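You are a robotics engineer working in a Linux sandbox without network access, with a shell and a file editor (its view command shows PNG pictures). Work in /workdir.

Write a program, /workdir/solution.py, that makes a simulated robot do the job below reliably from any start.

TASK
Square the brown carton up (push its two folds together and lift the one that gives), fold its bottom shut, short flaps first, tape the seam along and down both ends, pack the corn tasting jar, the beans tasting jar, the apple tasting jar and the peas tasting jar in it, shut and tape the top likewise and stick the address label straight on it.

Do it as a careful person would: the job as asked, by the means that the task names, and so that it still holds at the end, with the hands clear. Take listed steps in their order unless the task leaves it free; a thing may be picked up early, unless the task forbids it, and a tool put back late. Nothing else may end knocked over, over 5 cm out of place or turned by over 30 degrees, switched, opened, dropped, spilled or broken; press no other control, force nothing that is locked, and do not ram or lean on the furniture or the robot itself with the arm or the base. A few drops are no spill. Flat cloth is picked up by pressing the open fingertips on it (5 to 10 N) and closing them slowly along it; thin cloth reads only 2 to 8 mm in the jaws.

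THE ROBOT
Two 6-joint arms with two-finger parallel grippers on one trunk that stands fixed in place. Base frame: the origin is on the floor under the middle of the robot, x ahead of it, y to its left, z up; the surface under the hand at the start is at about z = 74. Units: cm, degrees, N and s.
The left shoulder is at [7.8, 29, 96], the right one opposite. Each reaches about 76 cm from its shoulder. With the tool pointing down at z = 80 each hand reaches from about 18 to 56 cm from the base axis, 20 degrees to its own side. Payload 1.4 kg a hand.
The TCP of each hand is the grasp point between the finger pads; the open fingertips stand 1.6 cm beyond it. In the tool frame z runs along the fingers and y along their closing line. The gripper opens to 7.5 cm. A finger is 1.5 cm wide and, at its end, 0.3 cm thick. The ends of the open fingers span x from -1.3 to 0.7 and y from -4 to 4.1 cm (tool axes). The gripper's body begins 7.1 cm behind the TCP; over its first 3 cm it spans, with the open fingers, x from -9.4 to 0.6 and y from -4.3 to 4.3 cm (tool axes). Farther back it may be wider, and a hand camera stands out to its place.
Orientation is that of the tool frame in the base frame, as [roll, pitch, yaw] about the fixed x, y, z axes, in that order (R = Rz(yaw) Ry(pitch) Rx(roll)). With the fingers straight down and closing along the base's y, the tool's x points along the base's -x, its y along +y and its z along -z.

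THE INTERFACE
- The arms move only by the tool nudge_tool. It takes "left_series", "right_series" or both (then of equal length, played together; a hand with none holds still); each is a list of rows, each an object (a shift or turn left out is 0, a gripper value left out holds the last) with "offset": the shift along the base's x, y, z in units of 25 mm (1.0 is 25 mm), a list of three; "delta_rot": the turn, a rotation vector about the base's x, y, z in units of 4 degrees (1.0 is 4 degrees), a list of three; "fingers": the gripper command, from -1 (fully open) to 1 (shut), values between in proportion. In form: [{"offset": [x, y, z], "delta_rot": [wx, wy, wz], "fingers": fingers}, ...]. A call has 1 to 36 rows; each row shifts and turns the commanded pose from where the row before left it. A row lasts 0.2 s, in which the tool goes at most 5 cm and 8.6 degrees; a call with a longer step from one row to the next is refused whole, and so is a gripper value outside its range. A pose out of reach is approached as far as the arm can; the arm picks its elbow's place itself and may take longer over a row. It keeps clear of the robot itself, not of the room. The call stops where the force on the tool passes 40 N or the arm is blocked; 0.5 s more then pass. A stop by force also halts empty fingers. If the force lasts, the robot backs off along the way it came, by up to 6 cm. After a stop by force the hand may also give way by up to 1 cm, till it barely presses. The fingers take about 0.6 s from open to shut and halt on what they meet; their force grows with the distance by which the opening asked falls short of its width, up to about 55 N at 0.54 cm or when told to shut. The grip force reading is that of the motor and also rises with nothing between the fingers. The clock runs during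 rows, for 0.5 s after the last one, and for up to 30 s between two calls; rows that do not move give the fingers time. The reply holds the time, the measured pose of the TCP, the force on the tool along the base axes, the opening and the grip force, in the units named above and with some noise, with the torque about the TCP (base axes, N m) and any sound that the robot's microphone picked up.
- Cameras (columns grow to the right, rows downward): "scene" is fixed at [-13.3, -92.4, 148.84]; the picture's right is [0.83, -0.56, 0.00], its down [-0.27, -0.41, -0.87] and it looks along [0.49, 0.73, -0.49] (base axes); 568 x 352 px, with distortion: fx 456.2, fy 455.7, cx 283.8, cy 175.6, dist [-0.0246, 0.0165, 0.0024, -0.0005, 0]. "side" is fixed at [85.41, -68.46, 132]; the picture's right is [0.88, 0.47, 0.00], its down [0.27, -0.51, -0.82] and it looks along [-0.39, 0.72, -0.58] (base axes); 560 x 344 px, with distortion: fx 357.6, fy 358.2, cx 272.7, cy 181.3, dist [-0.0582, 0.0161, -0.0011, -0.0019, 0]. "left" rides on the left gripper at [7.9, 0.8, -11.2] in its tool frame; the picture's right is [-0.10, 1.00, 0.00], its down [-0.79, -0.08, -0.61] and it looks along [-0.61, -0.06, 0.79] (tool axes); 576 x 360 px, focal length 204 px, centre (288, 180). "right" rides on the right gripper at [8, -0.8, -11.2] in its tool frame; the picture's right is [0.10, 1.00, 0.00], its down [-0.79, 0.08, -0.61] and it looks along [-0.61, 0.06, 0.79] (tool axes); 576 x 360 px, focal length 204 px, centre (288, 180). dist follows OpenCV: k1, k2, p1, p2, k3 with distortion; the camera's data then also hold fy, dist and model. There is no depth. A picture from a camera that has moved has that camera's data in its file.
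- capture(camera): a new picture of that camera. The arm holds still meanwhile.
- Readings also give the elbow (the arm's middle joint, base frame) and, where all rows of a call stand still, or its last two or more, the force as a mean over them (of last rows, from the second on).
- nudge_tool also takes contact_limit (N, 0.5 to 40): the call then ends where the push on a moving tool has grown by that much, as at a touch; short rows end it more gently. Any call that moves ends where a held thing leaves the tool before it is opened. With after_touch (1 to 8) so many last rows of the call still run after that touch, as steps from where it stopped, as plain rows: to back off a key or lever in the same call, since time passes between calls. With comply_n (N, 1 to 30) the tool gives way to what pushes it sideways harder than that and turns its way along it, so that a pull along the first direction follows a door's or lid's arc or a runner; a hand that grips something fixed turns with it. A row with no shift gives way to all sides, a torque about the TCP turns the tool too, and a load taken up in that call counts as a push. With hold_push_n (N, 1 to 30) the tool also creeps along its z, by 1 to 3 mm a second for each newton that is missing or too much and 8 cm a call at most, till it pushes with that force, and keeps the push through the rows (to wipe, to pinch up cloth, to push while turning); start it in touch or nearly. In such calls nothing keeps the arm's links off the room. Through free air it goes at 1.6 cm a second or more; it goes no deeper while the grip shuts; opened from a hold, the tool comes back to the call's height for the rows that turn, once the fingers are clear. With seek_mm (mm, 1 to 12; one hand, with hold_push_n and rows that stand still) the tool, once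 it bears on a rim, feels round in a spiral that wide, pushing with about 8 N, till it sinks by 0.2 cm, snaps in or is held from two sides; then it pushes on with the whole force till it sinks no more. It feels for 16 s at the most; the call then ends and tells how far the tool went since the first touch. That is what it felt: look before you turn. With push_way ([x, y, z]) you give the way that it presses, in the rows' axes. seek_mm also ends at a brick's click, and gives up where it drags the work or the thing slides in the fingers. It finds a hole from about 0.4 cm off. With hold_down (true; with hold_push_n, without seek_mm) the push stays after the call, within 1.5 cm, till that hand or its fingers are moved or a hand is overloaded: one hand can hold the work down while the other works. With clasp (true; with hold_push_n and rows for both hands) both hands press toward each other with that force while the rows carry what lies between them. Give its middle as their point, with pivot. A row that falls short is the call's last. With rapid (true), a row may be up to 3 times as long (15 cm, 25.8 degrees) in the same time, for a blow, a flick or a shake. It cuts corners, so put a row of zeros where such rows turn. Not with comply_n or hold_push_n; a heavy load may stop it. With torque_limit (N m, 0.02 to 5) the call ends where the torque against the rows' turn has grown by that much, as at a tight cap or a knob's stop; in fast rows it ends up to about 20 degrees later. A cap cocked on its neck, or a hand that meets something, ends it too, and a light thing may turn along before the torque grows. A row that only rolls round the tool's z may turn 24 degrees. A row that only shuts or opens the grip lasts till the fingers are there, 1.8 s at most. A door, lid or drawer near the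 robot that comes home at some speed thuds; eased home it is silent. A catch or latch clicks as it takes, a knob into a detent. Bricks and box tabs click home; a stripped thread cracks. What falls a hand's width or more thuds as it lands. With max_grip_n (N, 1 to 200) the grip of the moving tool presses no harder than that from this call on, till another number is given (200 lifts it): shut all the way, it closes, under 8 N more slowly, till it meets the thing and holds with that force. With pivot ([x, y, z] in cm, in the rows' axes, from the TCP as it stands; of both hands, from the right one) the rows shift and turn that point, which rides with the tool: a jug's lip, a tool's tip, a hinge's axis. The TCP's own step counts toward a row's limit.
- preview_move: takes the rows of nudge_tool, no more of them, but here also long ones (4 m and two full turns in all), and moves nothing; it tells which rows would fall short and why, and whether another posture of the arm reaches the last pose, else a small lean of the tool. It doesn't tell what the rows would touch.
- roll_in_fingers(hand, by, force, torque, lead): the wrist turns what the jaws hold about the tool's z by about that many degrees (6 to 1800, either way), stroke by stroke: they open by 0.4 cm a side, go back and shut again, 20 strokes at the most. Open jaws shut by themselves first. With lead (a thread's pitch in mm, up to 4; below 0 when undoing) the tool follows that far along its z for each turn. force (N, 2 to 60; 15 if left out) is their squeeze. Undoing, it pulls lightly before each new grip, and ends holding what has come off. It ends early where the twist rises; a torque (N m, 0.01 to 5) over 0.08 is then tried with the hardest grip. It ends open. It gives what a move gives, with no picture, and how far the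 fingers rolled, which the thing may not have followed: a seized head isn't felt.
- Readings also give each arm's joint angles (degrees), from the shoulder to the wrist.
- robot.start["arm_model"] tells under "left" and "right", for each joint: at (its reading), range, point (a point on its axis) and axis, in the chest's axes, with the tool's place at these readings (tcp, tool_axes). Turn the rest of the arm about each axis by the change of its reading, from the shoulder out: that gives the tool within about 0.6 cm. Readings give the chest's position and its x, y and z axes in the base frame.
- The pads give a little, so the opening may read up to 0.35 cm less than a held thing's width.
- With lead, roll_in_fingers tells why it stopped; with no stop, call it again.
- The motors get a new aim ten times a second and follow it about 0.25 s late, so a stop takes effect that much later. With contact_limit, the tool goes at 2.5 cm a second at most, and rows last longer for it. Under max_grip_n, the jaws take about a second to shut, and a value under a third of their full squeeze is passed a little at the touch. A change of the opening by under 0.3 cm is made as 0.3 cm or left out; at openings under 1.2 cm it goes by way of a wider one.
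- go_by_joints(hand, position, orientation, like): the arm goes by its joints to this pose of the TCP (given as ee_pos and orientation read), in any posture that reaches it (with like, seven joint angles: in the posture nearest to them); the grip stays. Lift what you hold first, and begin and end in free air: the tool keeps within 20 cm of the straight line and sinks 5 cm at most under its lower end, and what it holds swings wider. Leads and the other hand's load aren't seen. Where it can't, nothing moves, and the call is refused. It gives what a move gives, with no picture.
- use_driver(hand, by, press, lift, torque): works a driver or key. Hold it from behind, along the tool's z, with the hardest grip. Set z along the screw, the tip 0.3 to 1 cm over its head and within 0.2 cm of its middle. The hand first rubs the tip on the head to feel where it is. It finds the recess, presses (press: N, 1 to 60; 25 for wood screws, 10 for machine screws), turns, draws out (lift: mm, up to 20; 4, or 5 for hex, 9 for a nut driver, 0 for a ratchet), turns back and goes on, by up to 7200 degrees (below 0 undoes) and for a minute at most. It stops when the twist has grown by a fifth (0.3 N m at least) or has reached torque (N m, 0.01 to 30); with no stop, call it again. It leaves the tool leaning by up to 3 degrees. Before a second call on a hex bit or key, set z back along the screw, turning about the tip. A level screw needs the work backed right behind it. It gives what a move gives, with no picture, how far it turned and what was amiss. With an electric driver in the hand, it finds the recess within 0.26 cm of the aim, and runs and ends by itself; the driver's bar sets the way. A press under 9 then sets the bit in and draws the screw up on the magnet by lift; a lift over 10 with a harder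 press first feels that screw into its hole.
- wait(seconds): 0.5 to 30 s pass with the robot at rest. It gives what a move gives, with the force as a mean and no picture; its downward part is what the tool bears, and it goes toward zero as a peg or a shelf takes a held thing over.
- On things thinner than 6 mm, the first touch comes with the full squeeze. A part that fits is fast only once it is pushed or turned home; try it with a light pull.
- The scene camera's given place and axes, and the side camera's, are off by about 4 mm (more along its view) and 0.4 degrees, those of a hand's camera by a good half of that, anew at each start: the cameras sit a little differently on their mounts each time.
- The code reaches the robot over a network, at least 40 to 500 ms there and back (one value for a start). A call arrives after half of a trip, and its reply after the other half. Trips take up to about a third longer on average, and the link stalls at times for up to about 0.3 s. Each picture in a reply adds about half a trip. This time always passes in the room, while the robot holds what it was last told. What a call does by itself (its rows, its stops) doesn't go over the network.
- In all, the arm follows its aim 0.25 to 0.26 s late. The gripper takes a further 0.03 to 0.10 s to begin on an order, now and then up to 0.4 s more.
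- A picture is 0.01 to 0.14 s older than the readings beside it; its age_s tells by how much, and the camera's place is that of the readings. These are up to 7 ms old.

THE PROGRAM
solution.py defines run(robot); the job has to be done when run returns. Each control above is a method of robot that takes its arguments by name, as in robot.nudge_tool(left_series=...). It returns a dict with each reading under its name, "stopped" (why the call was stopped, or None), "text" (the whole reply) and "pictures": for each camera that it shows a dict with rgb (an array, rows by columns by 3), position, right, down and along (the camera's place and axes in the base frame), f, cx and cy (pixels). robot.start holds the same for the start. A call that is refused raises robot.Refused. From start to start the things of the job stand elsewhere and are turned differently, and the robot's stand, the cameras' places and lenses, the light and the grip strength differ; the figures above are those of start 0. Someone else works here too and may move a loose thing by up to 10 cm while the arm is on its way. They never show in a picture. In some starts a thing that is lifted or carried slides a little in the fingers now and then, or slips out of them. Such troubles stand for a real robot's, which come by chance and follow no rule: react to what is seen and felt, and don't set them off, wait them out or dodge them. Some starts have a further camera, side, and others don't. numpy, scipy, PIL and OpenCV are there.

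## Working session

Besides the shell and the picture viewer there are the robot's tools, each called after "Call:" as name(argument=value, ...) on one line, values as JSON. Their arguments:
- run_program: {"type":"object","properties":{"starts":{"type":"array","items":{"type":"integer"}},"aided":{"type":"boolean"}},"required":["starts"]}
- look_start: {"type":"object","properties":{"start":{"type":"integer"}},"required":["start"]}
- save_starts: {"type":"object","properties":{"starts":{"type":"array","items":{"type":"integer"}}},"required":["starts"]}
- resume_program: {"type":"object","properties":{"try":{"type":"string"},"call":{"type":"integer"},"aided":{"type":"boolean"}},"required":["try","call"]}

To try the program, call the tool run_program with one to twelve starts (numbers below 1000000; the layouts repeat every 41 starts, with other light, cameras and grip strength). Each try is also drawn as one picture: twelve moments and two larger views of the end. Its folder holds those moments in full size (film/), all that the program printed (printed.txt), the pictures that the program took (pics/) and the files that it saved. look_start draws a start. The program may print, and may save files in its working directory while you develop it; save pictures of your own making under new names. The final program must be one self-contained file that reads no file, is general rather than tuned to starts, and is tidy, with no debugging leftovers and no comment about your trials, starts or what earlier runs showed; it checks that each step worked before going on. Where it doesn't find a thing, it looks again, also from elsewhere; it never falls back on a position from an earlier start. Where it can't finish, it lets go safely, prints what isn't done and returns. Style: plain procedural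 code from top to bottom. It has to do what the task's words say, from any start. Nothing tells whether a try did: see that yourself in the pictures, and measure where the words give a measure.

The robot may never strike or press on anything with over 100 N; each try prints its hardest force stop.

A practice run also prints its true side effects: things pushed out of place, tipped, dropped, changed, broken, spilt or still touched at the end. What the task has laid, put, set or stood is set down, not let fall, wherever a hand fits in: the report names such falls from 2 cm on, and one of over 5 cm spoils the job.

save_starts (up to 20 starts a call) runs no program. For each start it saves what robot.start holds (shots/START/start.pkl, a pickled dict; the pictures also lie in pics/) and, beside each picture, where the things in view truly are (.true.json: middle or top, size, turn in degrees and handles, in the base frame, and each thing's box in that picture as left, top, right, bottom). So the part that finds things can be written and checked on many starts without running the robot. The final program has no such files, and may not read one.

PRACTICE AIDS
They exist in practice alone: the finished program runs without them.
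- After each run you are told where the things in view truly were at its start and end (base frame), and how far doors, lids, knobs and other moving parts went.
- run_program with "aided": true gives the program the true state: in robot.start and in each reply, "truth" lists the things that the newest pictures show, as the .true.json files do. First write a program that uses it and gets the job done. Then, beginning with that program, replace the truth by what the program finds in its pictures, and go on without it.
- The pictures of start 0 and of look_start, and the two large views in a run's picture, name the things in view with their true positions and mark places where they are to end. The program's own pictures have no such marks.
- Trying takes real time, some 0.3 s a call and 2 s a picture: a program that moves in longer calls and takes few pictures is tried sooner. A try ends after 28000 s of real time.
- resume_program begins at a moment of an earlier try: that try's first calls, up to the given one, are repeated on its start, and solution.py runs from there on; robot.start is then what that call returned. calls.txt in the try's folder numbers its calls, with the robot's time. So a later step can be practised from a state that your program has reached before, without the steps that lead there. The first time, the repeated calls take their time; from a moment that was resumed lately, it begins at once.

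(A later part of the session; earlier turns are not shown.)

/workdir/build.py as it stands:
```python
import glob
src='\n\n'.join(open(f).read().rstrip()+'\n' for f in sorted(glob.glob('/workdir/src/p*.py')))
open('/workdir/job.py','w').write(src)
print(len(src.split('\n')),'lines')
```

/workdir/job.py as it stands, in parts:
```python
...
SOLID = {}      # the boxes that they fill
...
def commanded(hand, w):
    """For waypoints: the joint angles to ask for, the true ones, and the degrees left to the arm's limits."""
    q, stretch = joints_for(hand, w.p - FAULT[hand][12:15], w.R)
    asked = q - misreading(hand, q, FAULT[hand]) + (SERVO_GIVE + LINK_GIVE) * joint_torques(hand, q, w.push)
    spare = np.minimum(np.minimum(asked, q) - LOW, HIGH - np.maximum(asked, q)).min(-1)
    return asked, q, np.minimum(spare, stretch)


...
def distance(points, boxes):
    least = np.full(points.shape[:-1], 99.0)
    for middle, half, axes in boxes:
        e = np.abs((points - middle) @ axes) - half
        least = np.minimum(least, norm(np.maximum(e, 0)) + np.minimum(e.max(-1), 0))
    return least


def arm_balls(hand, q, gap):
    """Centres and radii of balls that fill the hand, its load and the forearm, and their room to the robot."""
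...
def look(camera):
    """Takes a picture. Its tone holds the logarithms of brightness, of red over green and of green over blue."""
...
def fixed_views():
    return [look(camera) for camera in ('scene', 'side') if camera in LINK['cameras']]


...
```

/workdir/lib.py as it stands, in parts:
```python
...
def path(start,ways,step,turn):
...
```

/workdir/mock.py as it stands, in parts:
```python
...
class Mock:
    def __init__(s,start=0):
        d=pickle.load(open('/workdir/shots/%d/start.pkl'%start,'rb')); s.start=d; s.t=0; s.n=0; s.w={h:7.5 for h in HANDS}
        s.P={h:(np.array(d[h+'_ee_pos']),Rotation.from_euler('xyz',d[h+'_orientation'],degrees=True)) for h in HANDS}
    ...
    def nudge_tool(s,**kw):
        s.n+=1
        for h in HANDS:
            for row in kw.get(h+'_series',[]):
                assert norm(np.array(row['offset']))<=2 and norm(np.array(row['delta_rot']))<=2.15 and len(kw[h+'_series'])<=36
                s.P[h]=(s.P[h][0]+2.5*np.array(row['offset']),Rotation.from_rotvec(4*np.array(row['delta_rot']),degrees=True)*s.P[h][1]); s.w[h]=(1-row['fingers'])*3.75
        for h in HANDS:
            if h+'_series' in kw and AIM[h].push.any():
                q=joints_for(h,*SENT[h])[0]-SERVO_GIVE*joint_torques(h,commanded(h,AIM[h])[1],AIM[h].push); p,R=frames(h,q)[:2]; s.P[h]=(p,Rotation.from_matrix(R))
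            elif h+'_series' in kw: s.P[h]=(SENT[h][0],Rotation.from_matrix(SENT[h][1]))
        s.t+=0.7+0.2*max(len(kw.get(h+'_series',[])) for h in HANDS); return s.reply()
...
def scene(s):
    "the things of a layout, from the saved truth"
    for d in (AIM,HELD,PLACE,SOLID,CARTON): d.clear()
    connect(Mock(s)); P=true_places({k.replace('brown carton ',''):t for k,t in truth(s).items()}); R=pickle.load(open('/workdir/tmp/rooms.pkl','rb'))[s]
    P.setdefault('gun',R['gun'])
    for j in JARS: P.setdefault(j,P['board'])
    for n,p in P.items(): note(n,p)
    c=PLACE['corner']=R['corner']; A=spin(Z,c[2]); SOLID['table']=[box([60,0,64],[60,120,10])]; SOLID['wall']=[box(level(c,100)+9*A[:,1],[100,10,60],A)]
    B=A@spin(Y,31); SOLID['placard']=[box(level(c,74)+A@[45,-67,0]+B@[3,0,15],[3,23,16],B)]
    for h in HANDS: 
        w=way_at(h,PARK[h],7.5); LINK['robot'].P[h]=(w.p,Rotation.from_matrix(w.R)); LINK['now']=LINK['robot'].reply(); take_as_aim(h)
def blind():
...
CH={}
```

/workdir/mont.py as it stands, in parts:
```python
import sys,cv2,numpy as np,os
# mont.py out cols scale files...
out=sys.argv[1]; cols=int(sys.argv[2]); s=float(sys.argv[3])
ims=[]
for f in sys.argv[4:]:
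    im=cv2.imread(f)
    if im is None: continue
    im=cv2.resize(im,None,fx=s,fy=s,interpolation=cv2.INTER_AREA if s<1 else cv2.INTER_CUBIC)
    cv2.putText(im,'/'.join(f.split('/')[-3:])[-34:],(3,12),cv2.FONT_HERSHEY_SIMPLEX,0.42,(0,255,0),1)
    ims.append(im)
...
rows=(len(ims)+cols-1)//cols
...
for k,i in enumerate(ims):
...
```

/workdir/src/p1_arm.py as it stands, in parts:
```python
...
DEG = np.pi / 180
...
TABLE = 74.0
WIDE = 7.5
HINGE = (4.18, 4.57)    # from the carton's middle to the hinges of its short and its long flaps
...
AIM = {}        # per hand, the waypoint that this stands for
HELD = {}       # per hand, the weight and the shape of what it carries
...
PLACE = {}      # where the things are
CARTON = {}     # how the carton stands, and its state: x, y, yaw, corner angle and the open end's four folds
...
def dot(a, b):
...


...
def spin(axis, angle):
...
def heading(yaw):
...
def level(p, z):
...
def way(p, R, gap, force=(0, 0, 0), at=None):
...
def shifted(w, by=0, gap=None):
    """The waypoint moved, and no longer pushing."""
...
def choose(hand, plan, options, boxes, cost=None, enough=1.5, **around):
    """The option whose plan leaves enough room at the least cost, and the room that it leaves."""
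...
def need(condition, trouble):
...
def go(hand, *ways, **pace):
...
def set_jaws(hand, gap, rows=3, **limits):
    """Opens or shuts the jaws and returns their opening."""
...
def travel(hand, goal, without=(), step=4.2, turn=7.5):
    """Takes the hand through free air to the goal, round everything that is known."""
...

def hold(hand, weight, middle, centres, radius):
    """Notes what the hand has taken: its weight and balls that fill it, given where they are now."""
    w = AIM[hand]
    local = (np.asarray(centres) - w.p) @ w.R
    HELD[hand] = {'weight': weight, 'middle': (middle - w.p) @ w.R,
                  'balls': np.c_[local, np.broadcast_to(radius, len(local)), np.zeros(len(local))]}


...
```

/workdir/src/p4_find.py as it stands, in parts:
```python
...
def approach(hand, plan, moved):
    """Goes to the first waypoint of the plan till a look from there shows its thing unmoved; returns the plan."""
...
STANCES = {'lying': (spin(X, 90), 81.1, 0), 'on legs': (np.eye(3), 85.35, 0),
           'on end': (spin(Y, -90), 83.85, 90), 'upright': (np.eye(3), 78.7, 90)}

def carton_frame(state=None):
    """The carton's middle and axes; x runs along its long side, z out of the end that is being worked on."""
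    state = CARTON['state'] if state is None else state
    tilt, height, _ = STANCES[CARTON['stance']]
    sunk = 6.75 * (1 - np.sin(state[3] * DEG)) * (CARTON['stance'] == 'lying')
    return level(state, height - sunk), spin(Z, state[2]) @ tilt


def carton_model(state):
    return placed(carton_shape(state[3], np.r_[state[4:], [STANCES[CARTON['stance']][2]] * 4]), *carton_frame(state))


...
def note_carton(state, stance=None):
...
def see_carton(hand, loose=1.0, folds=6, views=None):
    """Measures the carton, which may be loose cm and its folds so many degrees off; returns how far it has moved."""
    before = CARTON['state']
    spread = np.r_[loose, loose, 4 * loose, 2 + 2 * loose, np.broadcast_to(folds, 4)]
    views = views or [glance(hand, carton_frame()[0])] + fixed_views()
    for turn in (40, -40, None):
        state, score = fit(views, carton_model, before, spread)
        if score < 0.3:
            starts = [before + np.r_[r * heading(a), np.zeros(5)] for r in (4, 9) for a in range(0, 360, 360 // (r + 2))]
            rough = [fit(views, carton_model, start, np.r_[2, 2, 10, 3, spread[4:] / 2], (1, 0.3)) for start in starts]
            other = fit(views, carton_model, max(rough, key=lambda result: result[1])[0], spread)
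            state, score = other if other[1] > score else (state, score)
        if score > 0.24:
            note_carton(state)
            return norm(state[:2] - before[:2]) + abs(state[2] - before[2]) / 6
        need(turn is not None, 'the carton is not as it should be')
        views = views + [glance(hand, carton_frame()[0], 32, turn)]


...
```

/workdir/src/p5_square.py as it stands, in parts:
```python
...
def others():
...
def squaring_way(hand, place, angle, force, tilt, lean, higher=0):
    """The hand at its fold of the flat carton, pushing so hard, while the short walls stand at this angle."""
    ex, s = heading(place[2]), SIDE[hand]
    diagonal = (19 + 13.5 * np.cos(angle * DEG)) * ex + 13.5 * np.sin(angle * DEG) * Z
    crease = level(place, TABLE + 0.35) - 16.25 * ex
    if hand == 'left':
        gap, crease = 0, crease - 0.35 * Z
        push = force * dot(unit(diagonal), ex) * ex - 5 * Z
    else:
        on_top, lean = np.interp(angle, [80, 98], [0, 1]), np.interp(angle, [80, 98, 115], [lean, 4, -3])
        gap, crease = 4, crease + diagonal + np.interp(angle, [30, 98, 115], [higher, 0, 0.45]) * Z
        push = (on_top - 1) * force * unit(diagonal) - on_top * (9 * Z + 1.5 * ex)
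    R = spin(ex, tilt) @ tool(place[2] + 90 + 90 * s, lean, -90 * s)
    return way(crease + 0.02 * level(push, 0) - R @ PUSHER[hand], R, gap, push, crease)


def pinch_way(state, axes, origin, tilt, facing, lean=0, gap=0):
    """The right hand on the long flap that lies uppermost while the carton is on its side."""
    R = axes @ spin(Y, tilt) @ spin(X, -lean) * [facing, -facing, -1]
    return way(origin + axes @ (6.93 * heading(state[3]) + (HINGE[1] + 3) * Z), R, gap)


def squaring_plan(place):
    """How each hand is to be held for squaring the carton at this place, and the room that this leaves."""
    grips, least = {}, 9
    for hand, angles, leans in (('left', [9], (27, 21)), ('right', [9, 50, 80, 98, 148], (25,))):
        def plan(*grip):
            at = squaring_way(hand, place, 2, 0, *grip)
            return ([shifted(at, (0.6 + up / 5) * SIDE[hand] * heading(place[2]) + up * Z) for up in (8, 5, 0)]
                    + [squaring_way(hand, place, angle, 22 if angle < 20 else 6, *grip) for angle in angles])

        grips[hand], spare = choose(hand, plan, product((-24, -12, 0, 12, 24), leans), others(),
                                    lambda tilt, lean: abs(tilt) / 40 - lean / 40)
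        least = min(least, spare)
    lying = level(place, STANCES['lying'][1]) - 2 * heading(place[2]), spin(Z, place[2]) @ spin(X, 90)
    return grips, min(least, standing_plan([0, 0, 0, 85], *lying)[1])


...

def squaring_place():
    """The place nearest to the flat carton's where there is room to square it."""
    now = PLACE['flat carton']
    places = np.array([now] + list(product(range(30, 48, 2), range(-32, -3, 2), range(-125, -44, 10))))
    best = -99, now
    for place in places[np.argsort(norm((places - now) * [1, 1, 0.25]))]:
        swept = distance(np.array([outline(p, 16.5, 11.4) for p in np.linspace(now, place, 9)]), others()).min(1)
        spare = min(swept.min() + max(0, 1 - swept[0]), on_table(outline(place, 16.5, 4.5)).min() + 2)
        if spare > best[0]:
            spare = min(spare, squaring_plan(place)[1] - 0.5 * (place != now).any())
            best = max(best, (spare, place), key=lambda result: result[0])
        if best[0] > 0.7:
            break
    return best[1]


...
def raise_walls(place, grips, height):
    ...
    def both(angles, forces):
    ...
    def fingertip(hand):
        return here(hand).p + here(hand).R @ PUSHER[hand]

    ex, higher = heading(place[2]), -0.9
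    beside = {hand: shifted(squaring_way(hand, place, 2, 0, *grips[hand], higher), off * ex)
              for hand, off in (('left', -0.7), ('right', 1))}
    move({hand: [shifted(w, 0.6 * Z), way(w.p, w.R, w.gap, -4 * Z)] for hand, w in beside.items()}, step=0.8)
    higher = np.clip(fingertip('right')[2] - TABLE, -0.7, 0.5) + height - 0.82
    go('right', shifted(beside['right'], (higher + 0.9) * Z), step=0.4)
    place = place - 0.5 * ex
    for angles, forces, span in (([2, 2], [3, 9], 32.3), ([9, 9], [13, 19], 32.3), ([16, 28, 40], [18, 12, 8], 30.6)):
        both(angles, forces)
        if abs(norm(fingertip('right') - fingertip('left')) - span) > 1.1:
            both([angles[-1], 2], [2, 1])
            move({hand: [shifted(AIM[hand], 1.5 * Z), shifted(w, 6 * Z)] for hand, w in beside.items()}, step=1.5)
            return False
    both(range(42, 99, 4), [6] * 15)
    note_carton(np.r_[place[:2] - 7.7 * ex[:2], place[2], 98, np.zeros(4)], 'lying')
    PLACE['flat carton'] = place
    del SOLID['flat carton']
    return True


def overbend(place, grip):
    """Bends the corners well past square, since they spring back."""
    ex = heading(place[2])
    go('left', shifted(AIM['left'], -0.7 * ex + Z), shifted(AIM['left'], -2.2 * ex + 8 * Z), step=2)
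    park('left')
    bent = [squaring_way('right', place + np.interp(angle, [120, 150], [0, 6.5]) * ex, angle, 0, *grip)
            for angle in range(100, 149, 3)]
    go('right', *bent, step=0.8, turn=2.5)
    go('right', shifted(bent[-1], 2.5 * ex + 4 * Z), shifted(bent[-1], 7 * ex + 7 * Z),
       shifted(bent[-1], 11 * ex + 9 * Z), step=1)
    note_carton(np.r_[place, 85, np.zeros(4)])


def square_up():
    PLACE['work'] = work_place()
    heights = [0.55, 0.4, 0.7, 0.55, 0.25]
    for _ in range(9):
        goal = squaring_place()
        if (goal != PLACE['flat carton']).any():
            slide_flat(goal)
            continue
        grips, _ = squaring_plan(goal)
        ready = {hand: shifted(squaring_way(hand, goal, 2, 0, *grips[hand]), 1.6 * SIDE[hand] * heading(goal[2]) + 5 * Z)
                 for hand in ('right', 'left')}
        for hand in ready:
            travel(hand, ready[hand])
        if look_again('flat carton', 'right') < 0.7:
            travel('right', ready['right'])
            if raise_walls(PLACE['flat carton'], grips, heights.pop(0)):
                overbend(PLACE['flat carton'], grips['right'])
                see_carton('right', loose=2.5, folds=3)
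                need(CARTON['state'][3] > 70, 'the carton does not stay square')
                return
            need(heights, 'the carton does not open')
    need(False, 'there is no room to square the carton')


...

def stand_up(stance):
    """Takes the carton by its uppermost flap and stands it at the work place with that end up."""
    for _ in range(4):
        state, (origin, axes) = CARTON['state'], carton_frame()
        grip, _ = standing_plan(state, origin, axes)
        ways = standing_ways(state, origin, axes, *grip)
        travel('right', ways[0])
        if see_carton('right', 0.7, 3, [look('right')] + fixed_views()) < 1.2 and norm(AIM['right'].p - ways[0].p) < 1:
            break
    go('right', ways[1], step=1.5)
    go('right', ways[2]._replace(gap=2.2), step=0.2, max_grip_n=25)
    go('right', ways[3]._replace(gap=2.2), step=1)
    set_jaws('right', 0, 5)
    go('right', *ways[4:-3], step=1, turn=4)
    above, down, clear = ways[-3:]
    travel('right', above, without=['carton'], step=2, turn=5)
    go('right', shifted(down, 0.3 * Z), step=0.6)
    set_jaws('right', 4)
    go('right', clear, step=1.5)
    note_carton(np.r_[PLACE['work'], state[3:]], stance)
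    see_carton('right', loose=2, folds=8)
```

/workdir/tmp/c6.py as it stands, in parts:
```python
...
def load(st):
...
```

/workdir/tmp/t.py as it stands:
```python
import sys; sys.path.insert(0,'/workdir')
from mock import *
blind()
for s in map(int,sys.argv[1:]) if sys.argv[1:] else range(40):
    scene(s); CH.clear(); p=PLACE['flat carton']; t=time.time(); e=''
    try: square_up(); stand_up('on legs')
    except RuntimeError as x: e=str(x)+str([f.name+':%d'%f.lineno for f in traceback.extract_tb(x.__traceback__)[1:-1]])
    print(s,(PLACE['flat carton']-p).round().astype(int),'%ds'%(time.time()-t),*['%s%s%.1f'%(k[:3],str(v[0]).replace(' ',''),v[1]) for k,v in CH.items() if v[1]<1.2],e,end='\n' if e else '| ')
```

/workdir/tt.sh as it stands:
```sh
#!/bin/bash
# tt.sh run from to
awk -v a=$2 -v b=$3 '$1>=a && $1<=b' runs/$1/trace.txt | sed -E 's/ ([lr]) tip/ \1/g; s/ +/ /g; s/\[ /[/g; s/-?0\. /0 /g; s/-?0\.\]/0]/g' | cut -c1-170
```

```bash
cd /workdir && python3 - <<'EOF'
s=open('src/p4_find.py').read()
a=s.index('def carton_frame'); b=s.index('def carton_model')
s=s[:a]+'''def carton_frame(state=None, stance=None):
    """The carton's middle and axes; x runs along its long side, z out of the end that is being worked on."""
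    state, stance = CARTON['state'] if state is None else state, stance or CARTON['stance']
    tilt, height, _ = STANCES[stance]
    sunk = 6.75 * (1 - np.sin(state[3] * DEG)) * (stance == 'lying')
    return level(state, height - sunk), spin(Z, state[2]) @ tilt


'''+s[b:]
s=s.replace("        if score < 0.3:\n            starts","        if score < 0.38:\n            starts").replace("        if score > 0.24:\n            note_carton","        if score > 0.34:\n            note_carton")
open('src/p4_find.py','w').write(s)

s=open('src/p5_square.py').read()
a=s.index('def pinch_way'); b=s.index('def squaring_plan')
s=s[:a]+s[b:]
a=s.index('    lying = level'); b=s.index('def squaring_place')
s=s[:a]+'''    return grips, min(least, standing_plan(np.r_[place + 3 * heading(place[2]), 85], 'lying')[1])


def standing_ways(state, stance, tilt, facing, half_turn, pitch, nearer):
    """The right hand's way to the uppermost flap, on till the carton hangs from it, down at the work place, and off."""
    if stance == 'lying':
        turn, hinge, deep, after = 0, 6.93 * heading(state[3]) + HINGE[1] * Z, 16, 'on legs'
    else:
        turn, hinge, deep, after = -90, 9.68 * Y + HINGE[0] * Z, 8.9, 'upright'
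    origin, axes = carton_frame(state, stance)
    axes, place = axes @ spin(Z, turn), PLACE['work']

    def grip(origin, axes, bend=0, gap=0):
        return way(origin + axes @ (hinge + 3 * Z), axes @ spin(X, -bend) @ spin(Y, tilt) * [facing, -facing, -1], gap)

    at = grip(origin, axes, pitch, WIDE)
    ways = [shifted(at, -7.5 * at.R[:, 2]), shifted(at, 0.6 * Z), shifted(at, 2.8 * Z - 1.5 * axes[:, 2], 1.2 + pitch / 35)]
    for raised in np.linspace(pitch, 78, 4):
        height = TABLE + 1.2 + (deep - hinge[2]) * np.sin(raised * DEG) + hinge[1] * np.cos(raised * DEG)
        ways.append(grip(level(origin + (place - origin) * nearer * raised / 78, height), axes @ spin(X, -raised)))
    down = grip(level(place, STANCES[after][1]), spin(Z, place[2] + turn + half_turn))
    return ways + [shifted(down, 2.5 * Z), down, shifted(down, 6 * Z - 3 * heading(place[2]), 4)]


def standing_plan(state, stance):
    options = product((-24, -12, 0, 12, 24), (1, -1), (0, 180), (20, 35), (0.4, 1))
    grip, spare = choose('right', lambda *grip: standing_ways(state, stance, *grip), options, others(),
                         lambda tilt, facing, half_turn, pitch, nearer: (abs(tilt) + pitch) / 60)
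    return standing_ways(state, stance, *grip), spare


'''+s[b:]
a=s.index('def stand_up')
s=s[:a]+'''def stand_up(stance):
    """Takes the carton by its uppermost flap and stands it at the work place with that end up."""
    for _ in range(3):
        ways = approach('right', lambda: standing_plan(CARTON['state'], CARTON['stance'])[0],
                        lambda: see_carton('right', 0.7, 3, [look('right')] + fixed_views()))
        go('right', ways[1], step=1.5)
        set_jaws('right', ways[2].gap)
        go('right', ways[2], step=1)
        if set_jaws('right', 0, 6, max_grip_n=25) > 0.12:
            break
        go('right', ways[1], ways[0])
    else:
        need(False, 'the carton\\'s flap is not gripped')
    go('right', *ways[3:-3], step=1.2, turn=5)
    above, down, clear = ways[-3:]
    note_carton(np.r_[PLACE['work'], CARTON['state'][3:]], stance)
    hold('right', down, 0.7, carton_frame()[0], carton_model(CARTON['state'])[0][::5, 0], 0.3)
    travel('right', above, without=['carton'], step=2, turn=5)
    go('right', shifted(down, 0.2 * Z), step=0.6)
    del HELD['right']
    set_jaws('right', 4, max_grip_n=200)
    go('right', clear, step=1.5)
    see_carton('right', loose=2, folds=8)
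'''
s=s.replace("np.interp(angle, [80, 98], [0, 1]), np.interp(angle, [80, 98, 115], [lean, 4, -3])","np.interp(angle, [70, 86], [0, 1]), np.interp(angle, [70, 95, 115], [lean, 4, -3])")
s=s.replace("np.interp(angle, [30, 98, 115], [higher, 0, 0.45])","np.interp(angle, [30, 95, 115], [higher, 0.2, 0.5])")
s=s.replace("* ex - 5 * Z\n","* ex - np.interp(angle, [40, 50], [4, 0]) * Z\n")
s=s.replace("""    both(range(42, 99, 4), [6] * 15)
    note_carton(np.r_[place[:2] - 7.7 * ex[:2], place[2], 98, np.zeros(4)], 'lying')
""","""    both(range(42, 87, 4), [6] * 12)
    note_carton(np.r_[place - 2.3 * ex, 86, np.zeros(4)], 'lying')
""")
s=s.replace("crease = level(place, TABLE + 0.35) - 16.25 * ex","crease = level(place, TABLE + 0.35) - np.interp(angle, [50, 86], [16.25, 12.25]) * ex")
s=s.replace("""    bent = [squaring_way('right', place + np.interp(angle, [120, 150], [0, 6.5]) * ex, angle, 0, *grip)
            for angle in range(100, 149, 3)]
""","""    bent = [squaring_way('right', place, angle, 0, *grip) for angle in range(88, 137, 3)]
""").replace("note_carton(np.r_[place, 85, np.zeros(4)])","note_carton(np.r_[place - 2.3 * ex, 84, np.zeros(4)])")
s=s.replace("np.r_[place + 3 * heading(place[2]), 85]","np.r_[place - 2.8 * heading(place[2]), 84]").replace("[9, 50, 80, 98, 148]","[9, 50, 70, 95, 136]")
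s=s.replace("([9, 9], [13, 19], 32.3), ([16, 28, 40], [18, 12, 8], 30.6)","([9, 9], [14, 22], 32.3), ([16, 28, 40], [22, 14, 8], 30.6)").replace("heights = [0.55, 0.4, 0.7, 0.55, 0.25]","heights = [0.5, 0.35, 0.65, 0.5, 0.2]")
s=s.replace("    place = place - 0.5 * ex\n","    place = place + dot(fingertip('left') - level(place, 0) + 16.25 * ex, ex) * ex\n")
open('src/p5_square.py','w').write(s)
s=open('src/p1_arm.py').read()
s=s.replace('''def hold(hand, weight, middle, centres, radius):
    """Notes what the hand has taken: its weight and balls that fill it, given where they are now."""
    w = AIM[hand]
''','''def hold(hand, w, weight, middle, centres, radius):
    """Notes what the hand has taken: its weight and balls that fill it, as they lie with the hand at waypoint w."""
''')
open('src/p1_arm.py','w').write(s)
s=open('mock.py').read()
s=s.replace("s.w[h]=(1-row['fingers'])*3.75","s.w[h]=max((1-row['fingers'])*3.75,s.stop)").replace("s.t=0; s.n=0;","s.t=0; s.n=0; s.stop=0.3;")
open('mock.py','w').write(s)
EOF
python3 build.py; time python3 tmp/t.py
```

```text
1255 lines
0 [0 0 0] 0s a place is out of the left hand's reach['square_up:1214', 'raise_walls:1180', 'both:1161', 'move:342', 'send:307']
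1 [ 3  6 -7] 4s | 2 [0 1 0] 0s | 3 [ 2 -1 12] 2s | 4 [-3  4 -6] 1s | 5 [-6  1  6] 0s | 6 [ 5 -5  3] 4s | 7 [0 1 0] 0s squ(12,21)1.2 | 8 [-4  2  1] 0s | 9 [0 1 0] 0s | 10 [-4  0 17] 1s | 11 [-1  1  8] 1s sta(-12,-1,0,35,0.4)1.1 | 12 [0 1 0] 0s | 13 [4 0 7] 2s | 14 [-4  1 -8] 3s | 15 [0 4 3] 1s | 16 [1 0 7] 1s | 17 [-1  1  9] 1s sta(-12,-1,0,35,0.4)1.2 | 18 [0 1 0] 0s | 19 [ 3  2 34] 11s sta(-12,-1,0,35,0.4)1.2 | 20 [-6  2 -5] 1s | 21 [-8 -1 18] 11s squ(12,21)1.2 sta(0,1,180,35,0.4)0.7 a place is out of the left hand's reach['square_up:1214', 'raise_walls:1180', 'both:1161', 'move:342', 'send:307']
22 [-1 -1 15] 1s | 23 [0 1 0] 0s | 24 [ -3   0 -16] 1s | 25 [-8  2 12] 2s | 26 [0 1 0] 0s | 27 [0 1 0] 0s | 28 [0 1 0] 0s squ(24,21)0.9 | 29 [0 1 0] 0s squ(12,21)1.0 | 30 [ -2   0 -45] 19s the right hand finds no free way['stand_up:1249', 'travel:408']
31 [-2 -3  0] 1s | 32 [0 1 0] 0s squ(12,21)0.8 | 33 [-1 -1 14] 2s | 34 [-11   0 -88] 9s squ(0,25)0.7 sta(0,1,180,35,0.4)0.7 | 35 [-7  1 -5] 0s | 36 [ -7   0 -70] 2s | 37 [-9 -1  1] 10s squ(12,21)0.8 | 38 [  0   1 -14] 1s | 39 [-3  1 -4] 1s | 
real	1m51.163s
user	1m50.493s
sys	0m0.832s
```

```bash
cd /workdir && sed -i "s/('left', \[9\], (27, 21))/('left', [9, 86], (27, 21))/" src/p5_square.py && python3 build.py && cat > tmp/t3.py <<'EOF'
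import sys; sys.path.insert(0,'/workdir')
from mock import *
blind(); scene(30); square_up()
try: stand_up('on legs')
except RuntimeError as e:
    print(CH,PLACE['work'],PLACE['flat carton'])
    import inspect; f=e.__traceback__.tb_next.tb_frame.f_locals
    for w in (AIM['right'],f['above']):
        q=commanded('right',w)[1]; c,r,o=arm_balls('right',q,0); print(w.p,q.round(),o,{n:round((distance(c,b)-r).min(),1) for n,b in SOLID.items()})
EOF
python3 tmp/t3.py | sed 's/np.float64//g'
```

```text
1255 lines
{'squaring_plan:1074l': ((0, 21), (1.4881248277424923)), 'squaring_plan:1074r': ((24, 25), (1.7828687678518953)), 'standing_plan:1103r': ((12, 1, 180, 35, 0.4), (1.9967995406610952)), 'sliding_ways:1135l': ((-14, -3, -25, 0, 0), (4.580667251400089)), 'sliding_ways:1135r': ((9, -8, 25, 20, 0), (1.7563607343486798)), 'glance:949r': ((0, 55, 0), (4.798224551488234))} [ 46.99 -29.28 -25.  ] [ 37.94 -15.3  -85.  ]
[ 46.65 -19.79  96.65] [ 16.  21.  83.  62.  81. -79.] 17.00754811888755 {'board': (20.3), 'label': (19.6), 'corn': (31.5), 'beans': (22.7), 'apple': (31.1), 'peas': (22.1), 'gun': (8.5), 'table': (0.9), 'wall': (58.9), 'placard': (-3.3), 'carton': (0.2)}
[ 43.42 -35.22  95.42] [-8. 22. 83. 63. 93. 16.] 15.29276132086546 {'board': (30.6), 'label': (30.0), 'corn': (42.9), 'beans': (34.4), 'apple': (41.5), 'peas': (32.5), 'gun': (1.4), 'table': (2.1), 'wall': (69.2), 'placard': (-3.0), 'carton': (-0.9)}
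```

```bash
cd /workdir && python3 -c "
import pickle; R=pickle.load(open('tmp/rooms.pkl','rb')); print(*['%d:%s'%(s,R[s]['corner'].round().astype(int)) for s in range(40)])"; ls shots/30/pics; python3 mont.py tmp/a.png 2 1 shots/30/pics/*scene.png shots/30/pics/*right.png
```

```text
0:[31 49  0] 1:[22 42  0] 2:[26 49  2] 3:[23 51 -4] 4:[25 56  0] 5:[32 50 -2] 6:[20 57 -4] 7:[32 57 -8] 8:[24 49  0] 9:[27 55 -8] 10:[31 50 -4] 11:[23 47 -4] 12:[24 49  2] 13:[14 57  4] 14:[20 49  2] 15:[17 54  2] 16:[28 52 -6] 17:[21 47 -2] 18:[25 44 -2] 19:[26 44 -8] 20:[36 44 -4] 21:[28 44 -2] 22:[26 53 -4] 23:[29 50 -6] 24:[25 47  4] 25:[23 50  4] 26:[25 55  0] 27:[22 45  2] 28:[26 46 -6] 29:[27 47 -6] 30:[10 57 -8] 31:[32 51 -4] 32:[32 53 -6] 33:[17 56  8] 34:[29 41  0] 35:[26 51 -4] 36:[26 61  0] 37:[35 41 -4] 38:[21 49  4] 39:[13 56  4]
000_left.json
000_left.png
000_left.true.json
000_right.json
000_right.png
000_right.true.json
000_scene.json
000_scene.png
000_scene.true.json
000_side.json
000_side.png
000_side.true.json
```

View /workdir/tmp/a.png

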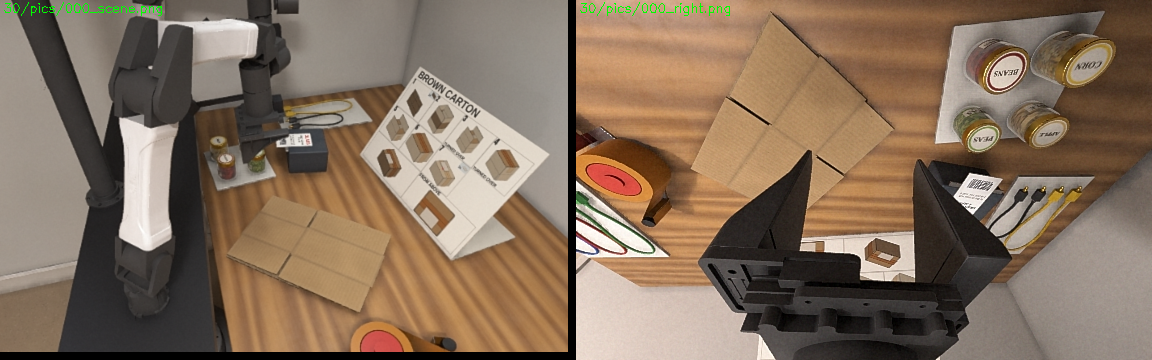

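```bash
cd /workdir && python3 - <<'EOF'
s=open('mock.py').read()
s=s.replace("box(level(c,74)+A@[45,-67,0]+B@[3,0,15]","box(np.maximum(level(c,74)+A@[45,-67,0],[63,-99,0])+B@[3,0,15]")
open('mock.py','w').write(s)
EOF
python3 tmp/t.py 0 21 30 36 13
```

```text
0 [-8  0  2] 1s | 21 [-8 -1 18] 14s squ(24,21)0.9 sta(0,1,180,35,0.4)0.7 | 30 [ 0  0 -5] 1s | 36 [ -7   0 -70] 2s | 13 [4 0 7] 2s | 
```

Call:
run_program(starts=[9,21], aided=true)

```text
start 9: the program ran to its end; ended at 126 s after 72 calls; force stops 0; side effects: none; picture: runs/079_start9/film.png
truly, at the start (base frame, cm): corn tasting jar middle [33.4, 30.4, 77.9], turned -100.0 degrees; brown carton inside top [35.9, -7.3, 81.1], turned -117.0 degrees; beans tasting jar middle [31.9, 21.5, 77.9], turned -100.0 degrees; apple tasting jar middle [41.9, 28.9, 77.9], turned -100.0 degrees; peas tasting jar middle [40.4, 20.1, 77.9], turned -100.0 degrees; address label middle [51.4, 14.8, 81.5], turned -93.0 degrees; brown carton left bottom flap middle [33.9, -3.1, 74.8], turned to 0.0 degrees (shut 90.0, open 0.0); brown carton front bottom flap middle [32.3, -5.4, 74.2], turned to 0.0 degrees (shut 90.0, open 0.0); brown carton left wall middle [40.7, -6.6, 74.8], turned to 2.0 degrees (shut 90.0, open 0.0); brown carton back bottom flap middle [26.1, -17.4, 75.0], turned to 0.0 degrees (shut 90.0, open 0.0); brown carton right bottom flap middle [25.2, -20.1, 74.4], turned to -0.0 degrees (shut 90.0, open 0.0); brown carton back wall middle [33.3, -21.1, 75.0], turned to 178.0 degrees (shut 90.0, open 0.0); tasting jar board middle [36.9, 25.2, 74.4], turned -100.0 degrees; brown carton left top flap middle [47.4, -10.1, 74.8], turned to 0.0 degrees (shut 90.0, open 0.0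); brown carton front top flap middle [46.5, -12.7, 74.2], turned to 0.0 degrees (shut 90.0, open 0.0); brown carton right wall middle [32.0, -23.6, 74.4], turned to 2.0 degrees (shut 90.0, open 0.0)
truly, at the end (base frame, cm): brown carton middle [40.0, -7.7, 74.2], turned -118.0 degrees; corn tasting jar middle [33.4, 30.4, 77.9], turned -100.0 degrees; brown carton inside top [36.5, -5.8, 81.1], turned -118.0 degrees; beans tasting jar middle [31.9, 21.5, 77.9], turned -100.0 degrees; apple tasting jar middle [41.9, 28.9, 77.9], turned -100.0 degrees; peas tasting jar middle [40.4, 20.1, 77.9], turned -100.0 degrees; address label middle [51.4, 14.8, 81.5], turned -93.0 degrees; brown carton back bottom flap middle [27.6, -14.2, 81.5], turned to 0.0 degrees (shut 90.0, open 0.0); brown carton back wall middle [34.7, -17.9, 81.5], turned to 149.1 degrees (shut 90.0, open 0.0); brown carton right bottom flap middle [26.2, -17.8, 77.7], turned to 0.0 degrees (shut 90.0, open 0.0); brown carton left bottom flap middle [35.0, -0.8, 78.0], turned to 0.1 degrees (shut 90.0, open 0.0); brown carton right wall middle [32.9, -21.3, 77.7], turned to 30.9 degrees (shut 90.0, open 0.0); brown carton back top flap middle [41.8, -21.6, 81.5], turned to 0.0 degrees (shut 90.0, open 0.0); tasting jar board middle [36.9, 25.2, 74.4], turned -100.0 degrees; brown carton left wall middle [41.8, -4.3, 78.0], turned to 30.9 degrees (shut 90.0, open 0.0); brown carton front bottom flap middle [32.9, -4.0, 74.2], turned to 0.0 degrees (shut 90.0, open 0.0)
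truly, parts that move: brown carton left bottom flap turns from 90 (shut) to 0 (open) degrees: 0 at the start, 0 to 0.1 on the way, 0.1 at the end; brown carton front bottom flap turns from 90 (shut) to 0 (open) degrees: 0 at the start, 0 to 0.1 on the way, 0 at the end; brown carton left wall turns from 90 (shut) to 0 (open) degrees: 2 at the start, 2 to 85.6 on the way, 30.9 at the end; brown carton back bottom flap turns from 90 (shut) to 0 (open) degrees: 0 at the start, 0 to 0 on the way, 0 at the end; brown carton right bottom flap turns from 90 (shut) to 0 (open) degrees: -0 at the start, -0 to -0 on the way, 0 at the end; brown carton back wall turns from 90 (shut) to 0 (open) degrees: 178 at the start, 94.4 to 178 on the way, 149.1 at the end; brown carton left top flap turns from 90 (shut) to 0 (open) degrees: 0 at the start, 0 to 0.1 on the way, 0.1 at the end; brown carton front top flap turns from 90 (shut) to 0 (open) degrees: 0 at the start, 0 to 0 on the way, -0 at the end
== found n46 t72
see 0.26 n70 t121 est 37.8 -12.1 y-117 s84 0 0 0 0 | true d-0.4 -0.7 -3.2 r0 0 0 s30 0 0 0 0
FAILED squared n70 RuntimeError('the carton is not as it should be') [('see', 56), ('see_carton', 1024), ('need', 288)]
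end n72 t121 est 37.8 -12.1 y-117 s84 0 0 0 0 | true d-0.4 -0.7 -3.2 r0 0 0 s30 0 0 0 0

start 21: the program ran to its end; ended at 237 s after 131 calls; force stops 1, the hardest at 43 N; side effects: none; picture: runs/079_start21/film.png
truly, at the start (base frame, cm): corn tasting jar middle [35.7, 5.9, 77.9], turned -99.0 degrees; brown carton inside top [44.8, -22.8, 81.1], turned -123.0 degrees; beans tasting jar middle [34.4, -3.0, 77.9], turned -99.0 degrees; apple tasting jar middle [44.2, 4.6, 77.9], turned -99.0 degrees; peas tasting jar middle [42.9, -4.3, 77.9], turned -99.0 degrees; address label middle [54.8, 2.1, 81.5], turned -86.0 degrees; brown carton left bottom flap middle [43.3, -18.5, 74.8], turned to 0.0 degrees (shut 90.0, open 0.0); brown carton front bottom flap middle [41.4, -20.6, 74.2], turned to 0.0 degrees (shut 90.0, open 0.0); tasting jar board middle [39.3, 0.8, 74.4], turned -99.0 degrees; brown carton back bottom flap middle [34.1, -31.9, 75.0], turned to 0.0 degrees (shut 90.0, open 0.0); brown carton left wall middle [49.7, -22.7, 74.8], turned to 2.0 degrees (shut 90.0, open 0.0); brown carton right bottom flap middle [32.9, -34.5, 74.4], turned to -0.0 degrees (shut 90.0, open 0.0); brown carton back wall middle [40.8, -36.3, 75.0], turned to 178.0 degrees (shut 90.0, open 0.0); brown carton right wall middle [39.3, -38.6, 74.4], turned to 2.0 degrees (shut 90.0, open 0.0); brown carton left top flap middle [56.0, -26.8, 74.8], turned to 0.0 degrees (shut 90.0, open 0.0); brown carton front top flap middle [54.9, -29.3, 74.2], turned to 0.0 degrees (shut 90.0, open 0.0)
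truly, at the end (base frame, cm): corn tasting jar middle [34.8, 9.4, 77.9], turned -108.0 degrees; brown carton inside top [34.2, -23.1, 81.1], turned -59.0 degrees; beans tasting jar middle [31.9, 0.9, 77.9], turned -108.0 degrees; apple tasting jar middle [42.9, 6.7, 77.9], turned -109.0 degrees; peas tasting jar middle [40.1, -1.9, 77.9], turned -109.0 degrees; address label middle [54.8, 2.1, 81.5], turned -86.0 degrees; brown carton right wall middle [45.9, -35.1, 74.4], turned to 2.0 degrees (shut 90.0, open 0.0); brown carton back wall middle [44.5, -32.7, 75.0], turned to 178.0 degrees (shut 90.0, open 0.0); brown carton left wall middle [36.2, -18.7, 74.8], turned to 2.0 degrees (shut 90.0, open 0.0); brown carton right bottom flap middle [39.3, -38.9, 74.4], turned to 0.0 degrees (shut 90.0, open 0.0); brown carton left bottom flap middle [29.6, -22.6, 74.8], turned to 0.2 degrees (shut 90.0, open 0.0); brown carton back bottom flap middle [37.6, -36.8, 75.0], turned to 0.0 degrees (shut 90.0, open 0.0); brown carton back top flap middle [51.4, -28.6, 75.0], turned to 0.1 degrees (shut 90.0, open 0.0); brown carton front bottom flap middle [30.7, -25.2, 74.2], turned to 0.1 degrees (shut 90.0, open 0.0); brown carton left top flap middle [42.7, -14.8, 74.8], turned to -0.1 degrees (shut 90.0, open 0.0); brown carton front top flap middle [44.5, -17.0, 74.2], turned to -0.0 degrees (shut 90.0, open 0.0)
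truly, parts that move: brown carton left bottom flap turns from 90 (shut) to 0 (open) degrees: 0 at the start, 0 to 0.4 on the way, 0.2 at the end; brown carton front bottom flap turns from 90 (shut) to 0 (open) degrees: 0 at the start, 0 to 0.2 on the way, 0.1 at the end; brown carton back bottom flap turns from 90 (shut) to 0 (open) degrees: 0 at the start, 0 to 0 on the way, 0 at the end; brown carton left wall turns from 90 (shut) to 0 (open) degrees: 2 at the start, 2 to 7.8 on the way, 2 at the end; brown carton right bottom flap turns from 90 (shut) to 0 (open) degrees: -0 at the start, -0 to -0 on the way, 0 at the end; brown carton back wall turns from 90 (shut) to 0 (open) degrees: 178 at the start, 172.2 to 178 on the way, 178 at the end; brown carton right wall turns from 90 (shut) to 0 (open) degrees: 2 at the start, 2 to 7.8 on the way, 2 at the end; brown carton left top flap turns from 90 (shut) to 0 (open) degrees: 0 at the start, -0.1 to 0 on the way, -0.1 at the end
== found n46 t70
  STOP 129 stopped in row 9 (left hand): the force on the tool passed its limit at 43 N (th
  NOTE 129 stops so far: 1, the hardest at 43 N
FAILED squared n129 RuntimeError('a move was cut short') [('raise_walls', 1170), ('move', 343), ('need', 288)]
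```

```bash
cd /workdir && ./tt.sh 079_start9 53 62; echo; ./tt.sh 079_start21 47 130 | grep -v travel | sed -E 's/ T\[[^]]*\] w[0-9.]+//g; s/raise_walls/rw/'
```

```text
53 raise_walls l[44.3 0.6 74.1] d[-0.1 0.2 0.2] F[3 1 10] T[0 0.1 0 ] w0.0 r[29.6 -28.6 74.9] d[0.1 0 0.2] F[-1 -4 14] T[-0.2 0.1 0 ] w4.0
54 raise_walls r[29.4 -28.5 75.4] d[0 0.2 -0.1] F[0 0 -1] T[0 0 0] w4.0
55 raise_walls l[44.3 0.6 74.1] d[-0.1 0.3 0.1] F[3 10 9] T[0 0 0] w0.0 r[30.3 -26.7 75.5] d[-0.1 0.2 0.1] F[-5 -6 0] T[-0.1 0.1 0 ] w4.1
56 raise_walls l[44.3 0.7 74. ] d[0 0.5 0.1] F[9 22 15] T[0.1 -0.1 0 ] w0.0 r[30.3 -26.6 76.9] d[-0.3 -0.1 -0.2] F[-6 -17 1] T[-0.3 0.2 0 ] w4.2
57 raise_walls l[44.3 0.7 74. ] d[-0.1 0.3 0.1] F[2 6 6] T[0.1 0 0 ] w0.0 r[31.7 -24.2 83.4] d[-0.1 -0.1 -0.3] F[-3 -5 2] T[-0.2 0 0 ] w4.0
58 raise_walls l[43. -2.4 74.1] d[0.4 0.7 0.2] F[3 7 4] T[0.1 0 0 ] w0.0 r[34. -19.9 87.9] d[-0.3 -0.5 -0.5] F[-2 -3 4] T[-0.1 0 0 ] w4.0
59 overbend l[43.9 -0.2 81.3] d[0.2 1. -0.6] F[2 1 -2] T[0 0 0] w0.0
60 travel l[32.7 27.7 96.2] d[0.2 -0.3 0.1] F[0 -1 0] T[0 0 0] w0.0
61 overbend r[39.8 -9.2 83.4] d[0.6 0.5 -0.7] F[-1 -1 1] T[0 0 0] w4.0
62 overbend r[34.2 -19.4 93. ] d[0 0.2 -0.1] F[0 0 0] T[0 0 0] w4.0

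53 settle flat carton 3 [44.2 -30.7 -123.2] 0.50
55 slide_flat l[46.6 -21.9 75.9] d[0 -0.1 0.3] F[0 1 2] r[34.4 -40.1 75.7] d[-0.1 0.1 0.1] F[0 0 0]
56 slide_flat l[35.5 -23.3 75.7] d[0 -0.2 0.1] F[0 1 0] r[44.6 -42.7 75.7] d[-0.2 0.4 0.1] F[-1 1 0]
57 slide_flat l[35.4 -23.2 80.7] d[0 -0.1 -0.2] F[0 -1 -1] r[44.8 -42.8 80.9] d[0 0.2 0 ] F[0 1 -1]
60 settle flat carton 3 [42.6 -28.6 -71.1] 0.43
67 settle flat carton 3 [42.6 -28.6 -71.1] 0.47
69 slide_flat l[35.2 -16.4 75.8] d[0 -0.1 0.2] F[0 0 1] r[47.4 -36.4 75.8] d[-0.1 0 0.2] F[-1 0 2]
70 slide_flat l[33.5 -18.3 75.6] d[0.1 0.2 0 ] F[1 -1 -2] r[47.9 -37. 75.7] d[0.2 0.3 0.1] F[-1 0 1]
71 slide_flat l[33.4 -18.5 80.9] d[0 0.1 -0.1] F[2 -2 0] r[47.5 -37.1 80.8] d[-0.1 0.2 -0.1] F[-1 0 -1]
74 settle flat carton 3 [42.5 -29.4 -65.1] 0.45
79 settle flat carton 3 [42.5 -29.1 -65.3] 0.45
81 rw l[35.3 -13.2 74.3] d[-0.2 0.1 0.3] F[-4 4 12] r[48.8 -43.2 75.4] d[0 0 0.7] F[1 -4 14]
82 rw r[48.7 -43.1 75.8] d[-0.1 0.1 -0.1] F[2 -1 0]
83 rw l[35. -13. 74.2] d[-0.5 0.3 0.2] F[-7 10 10] r[47.9 -41.8 75.6] d[-0.1 -0.4 -0.2] F[3 -10 3]
84 rw l[34.4 -12.8 74. ] d[-1.1 0.7 0 ] F[-10 19 3] r[48. -41.8 76.6] d[0.2 -0.8 -0.9] F[8 -20 1]
85 rw l[35.4 -13.1 74.4] d[-0.1 0.1 0.4] F[-3 1 11] r[47.9 -41.7 75.8] d[-0.1 -0.2 -0.1] F[3 -3 -1]
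86 rw l[35.5 -13.4 79.9] d[0 0 -0.1] F[2 -3 0] r[48.7 -43.2 80.9] d[-0.1 0 0.1] F[-3 2 0]
91 settle flat carton 3 [42.3 -28.1 -66.5] 0.44
96 settle flat carton 3 [42.3 -28.1 -66.5] 0.45
98 rw l[35.4 -11.9 74.3] d[-0.2 0.3 0.3] F[-4 4 15] r[48.3 -42.2 75.4] d[0 0.1 0.7] F[-2 -1 12]
99 rw r[48.2 -42. 75.7] d[-0.1 0.3 -0.1] F[0 0 -1]
100 rw l[34.9 -11.8 74.2] d[-0.6 0.2 0.2] F[-4 8 6] r[47.7 -40.7 75.4] d[0.3 -0.4 -0.3] F[4 -8 2]
101 rw l[34.4 -11.5 74. ] d[-1.1 0.7 0 ] F[-10 20 4] r[47.7 -40.7 76.5] d[0.5 -0.7 -0.8] F[8 -20 1]
102 rw l[35.4 -11.9 74.3] d[-0.1 0 0.3] F[-3 5 9] r[47.4 -40.7 75.7] d[-0.1 -0.3 0 ] F[-1 1 1]
103 rw l[35.5 -12.1 80 ] d[-0.1 0.1 0.1] F[1 -2 -2] r[48.1 -42.3 80.8] d[-0.2 0 0 ] F[-2 2 0]
108 settle flat carton 3 [41.2 -27.3 -70.1] 0.46
115 settle flat carton 3 [41.1 -27.4 -70.6] 0.46
117 slide_flat l[33.5 -15.3 76. ] d[-0.1 -0.1 0.4] F[2 -3 -1] r[47.4 -38.8 75.8] d[0 0 0.2] F[0 0 1]
118 slide_flat l[29.7 -16.4 75.6] d[0.1 -0.2 0 ] F[1 0 0] r[49.1 -35.9 75.6] d[0 -0.4 0 ] F[0 0 0]
119 slide_flat l[29.6 -16.1 80.8] d[0.1 0.1 -0.1] F[0 0 0] r[48.9 -35.5 80.7] d[-0.1 0.1 -0.2] F[0 0 -2]
122 settle flat carton 3 [40.5 -27. -59.2] 0.45
127 settle flat carton 3 [40.5 -26.9 -59.2] 0.44
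129 rw l[29.2 -13.4 75.8] d[0 0 0] F[7 2 8] r[48.2 -40.2 75.5] d[0 0 0] F[-1 0 2]
```

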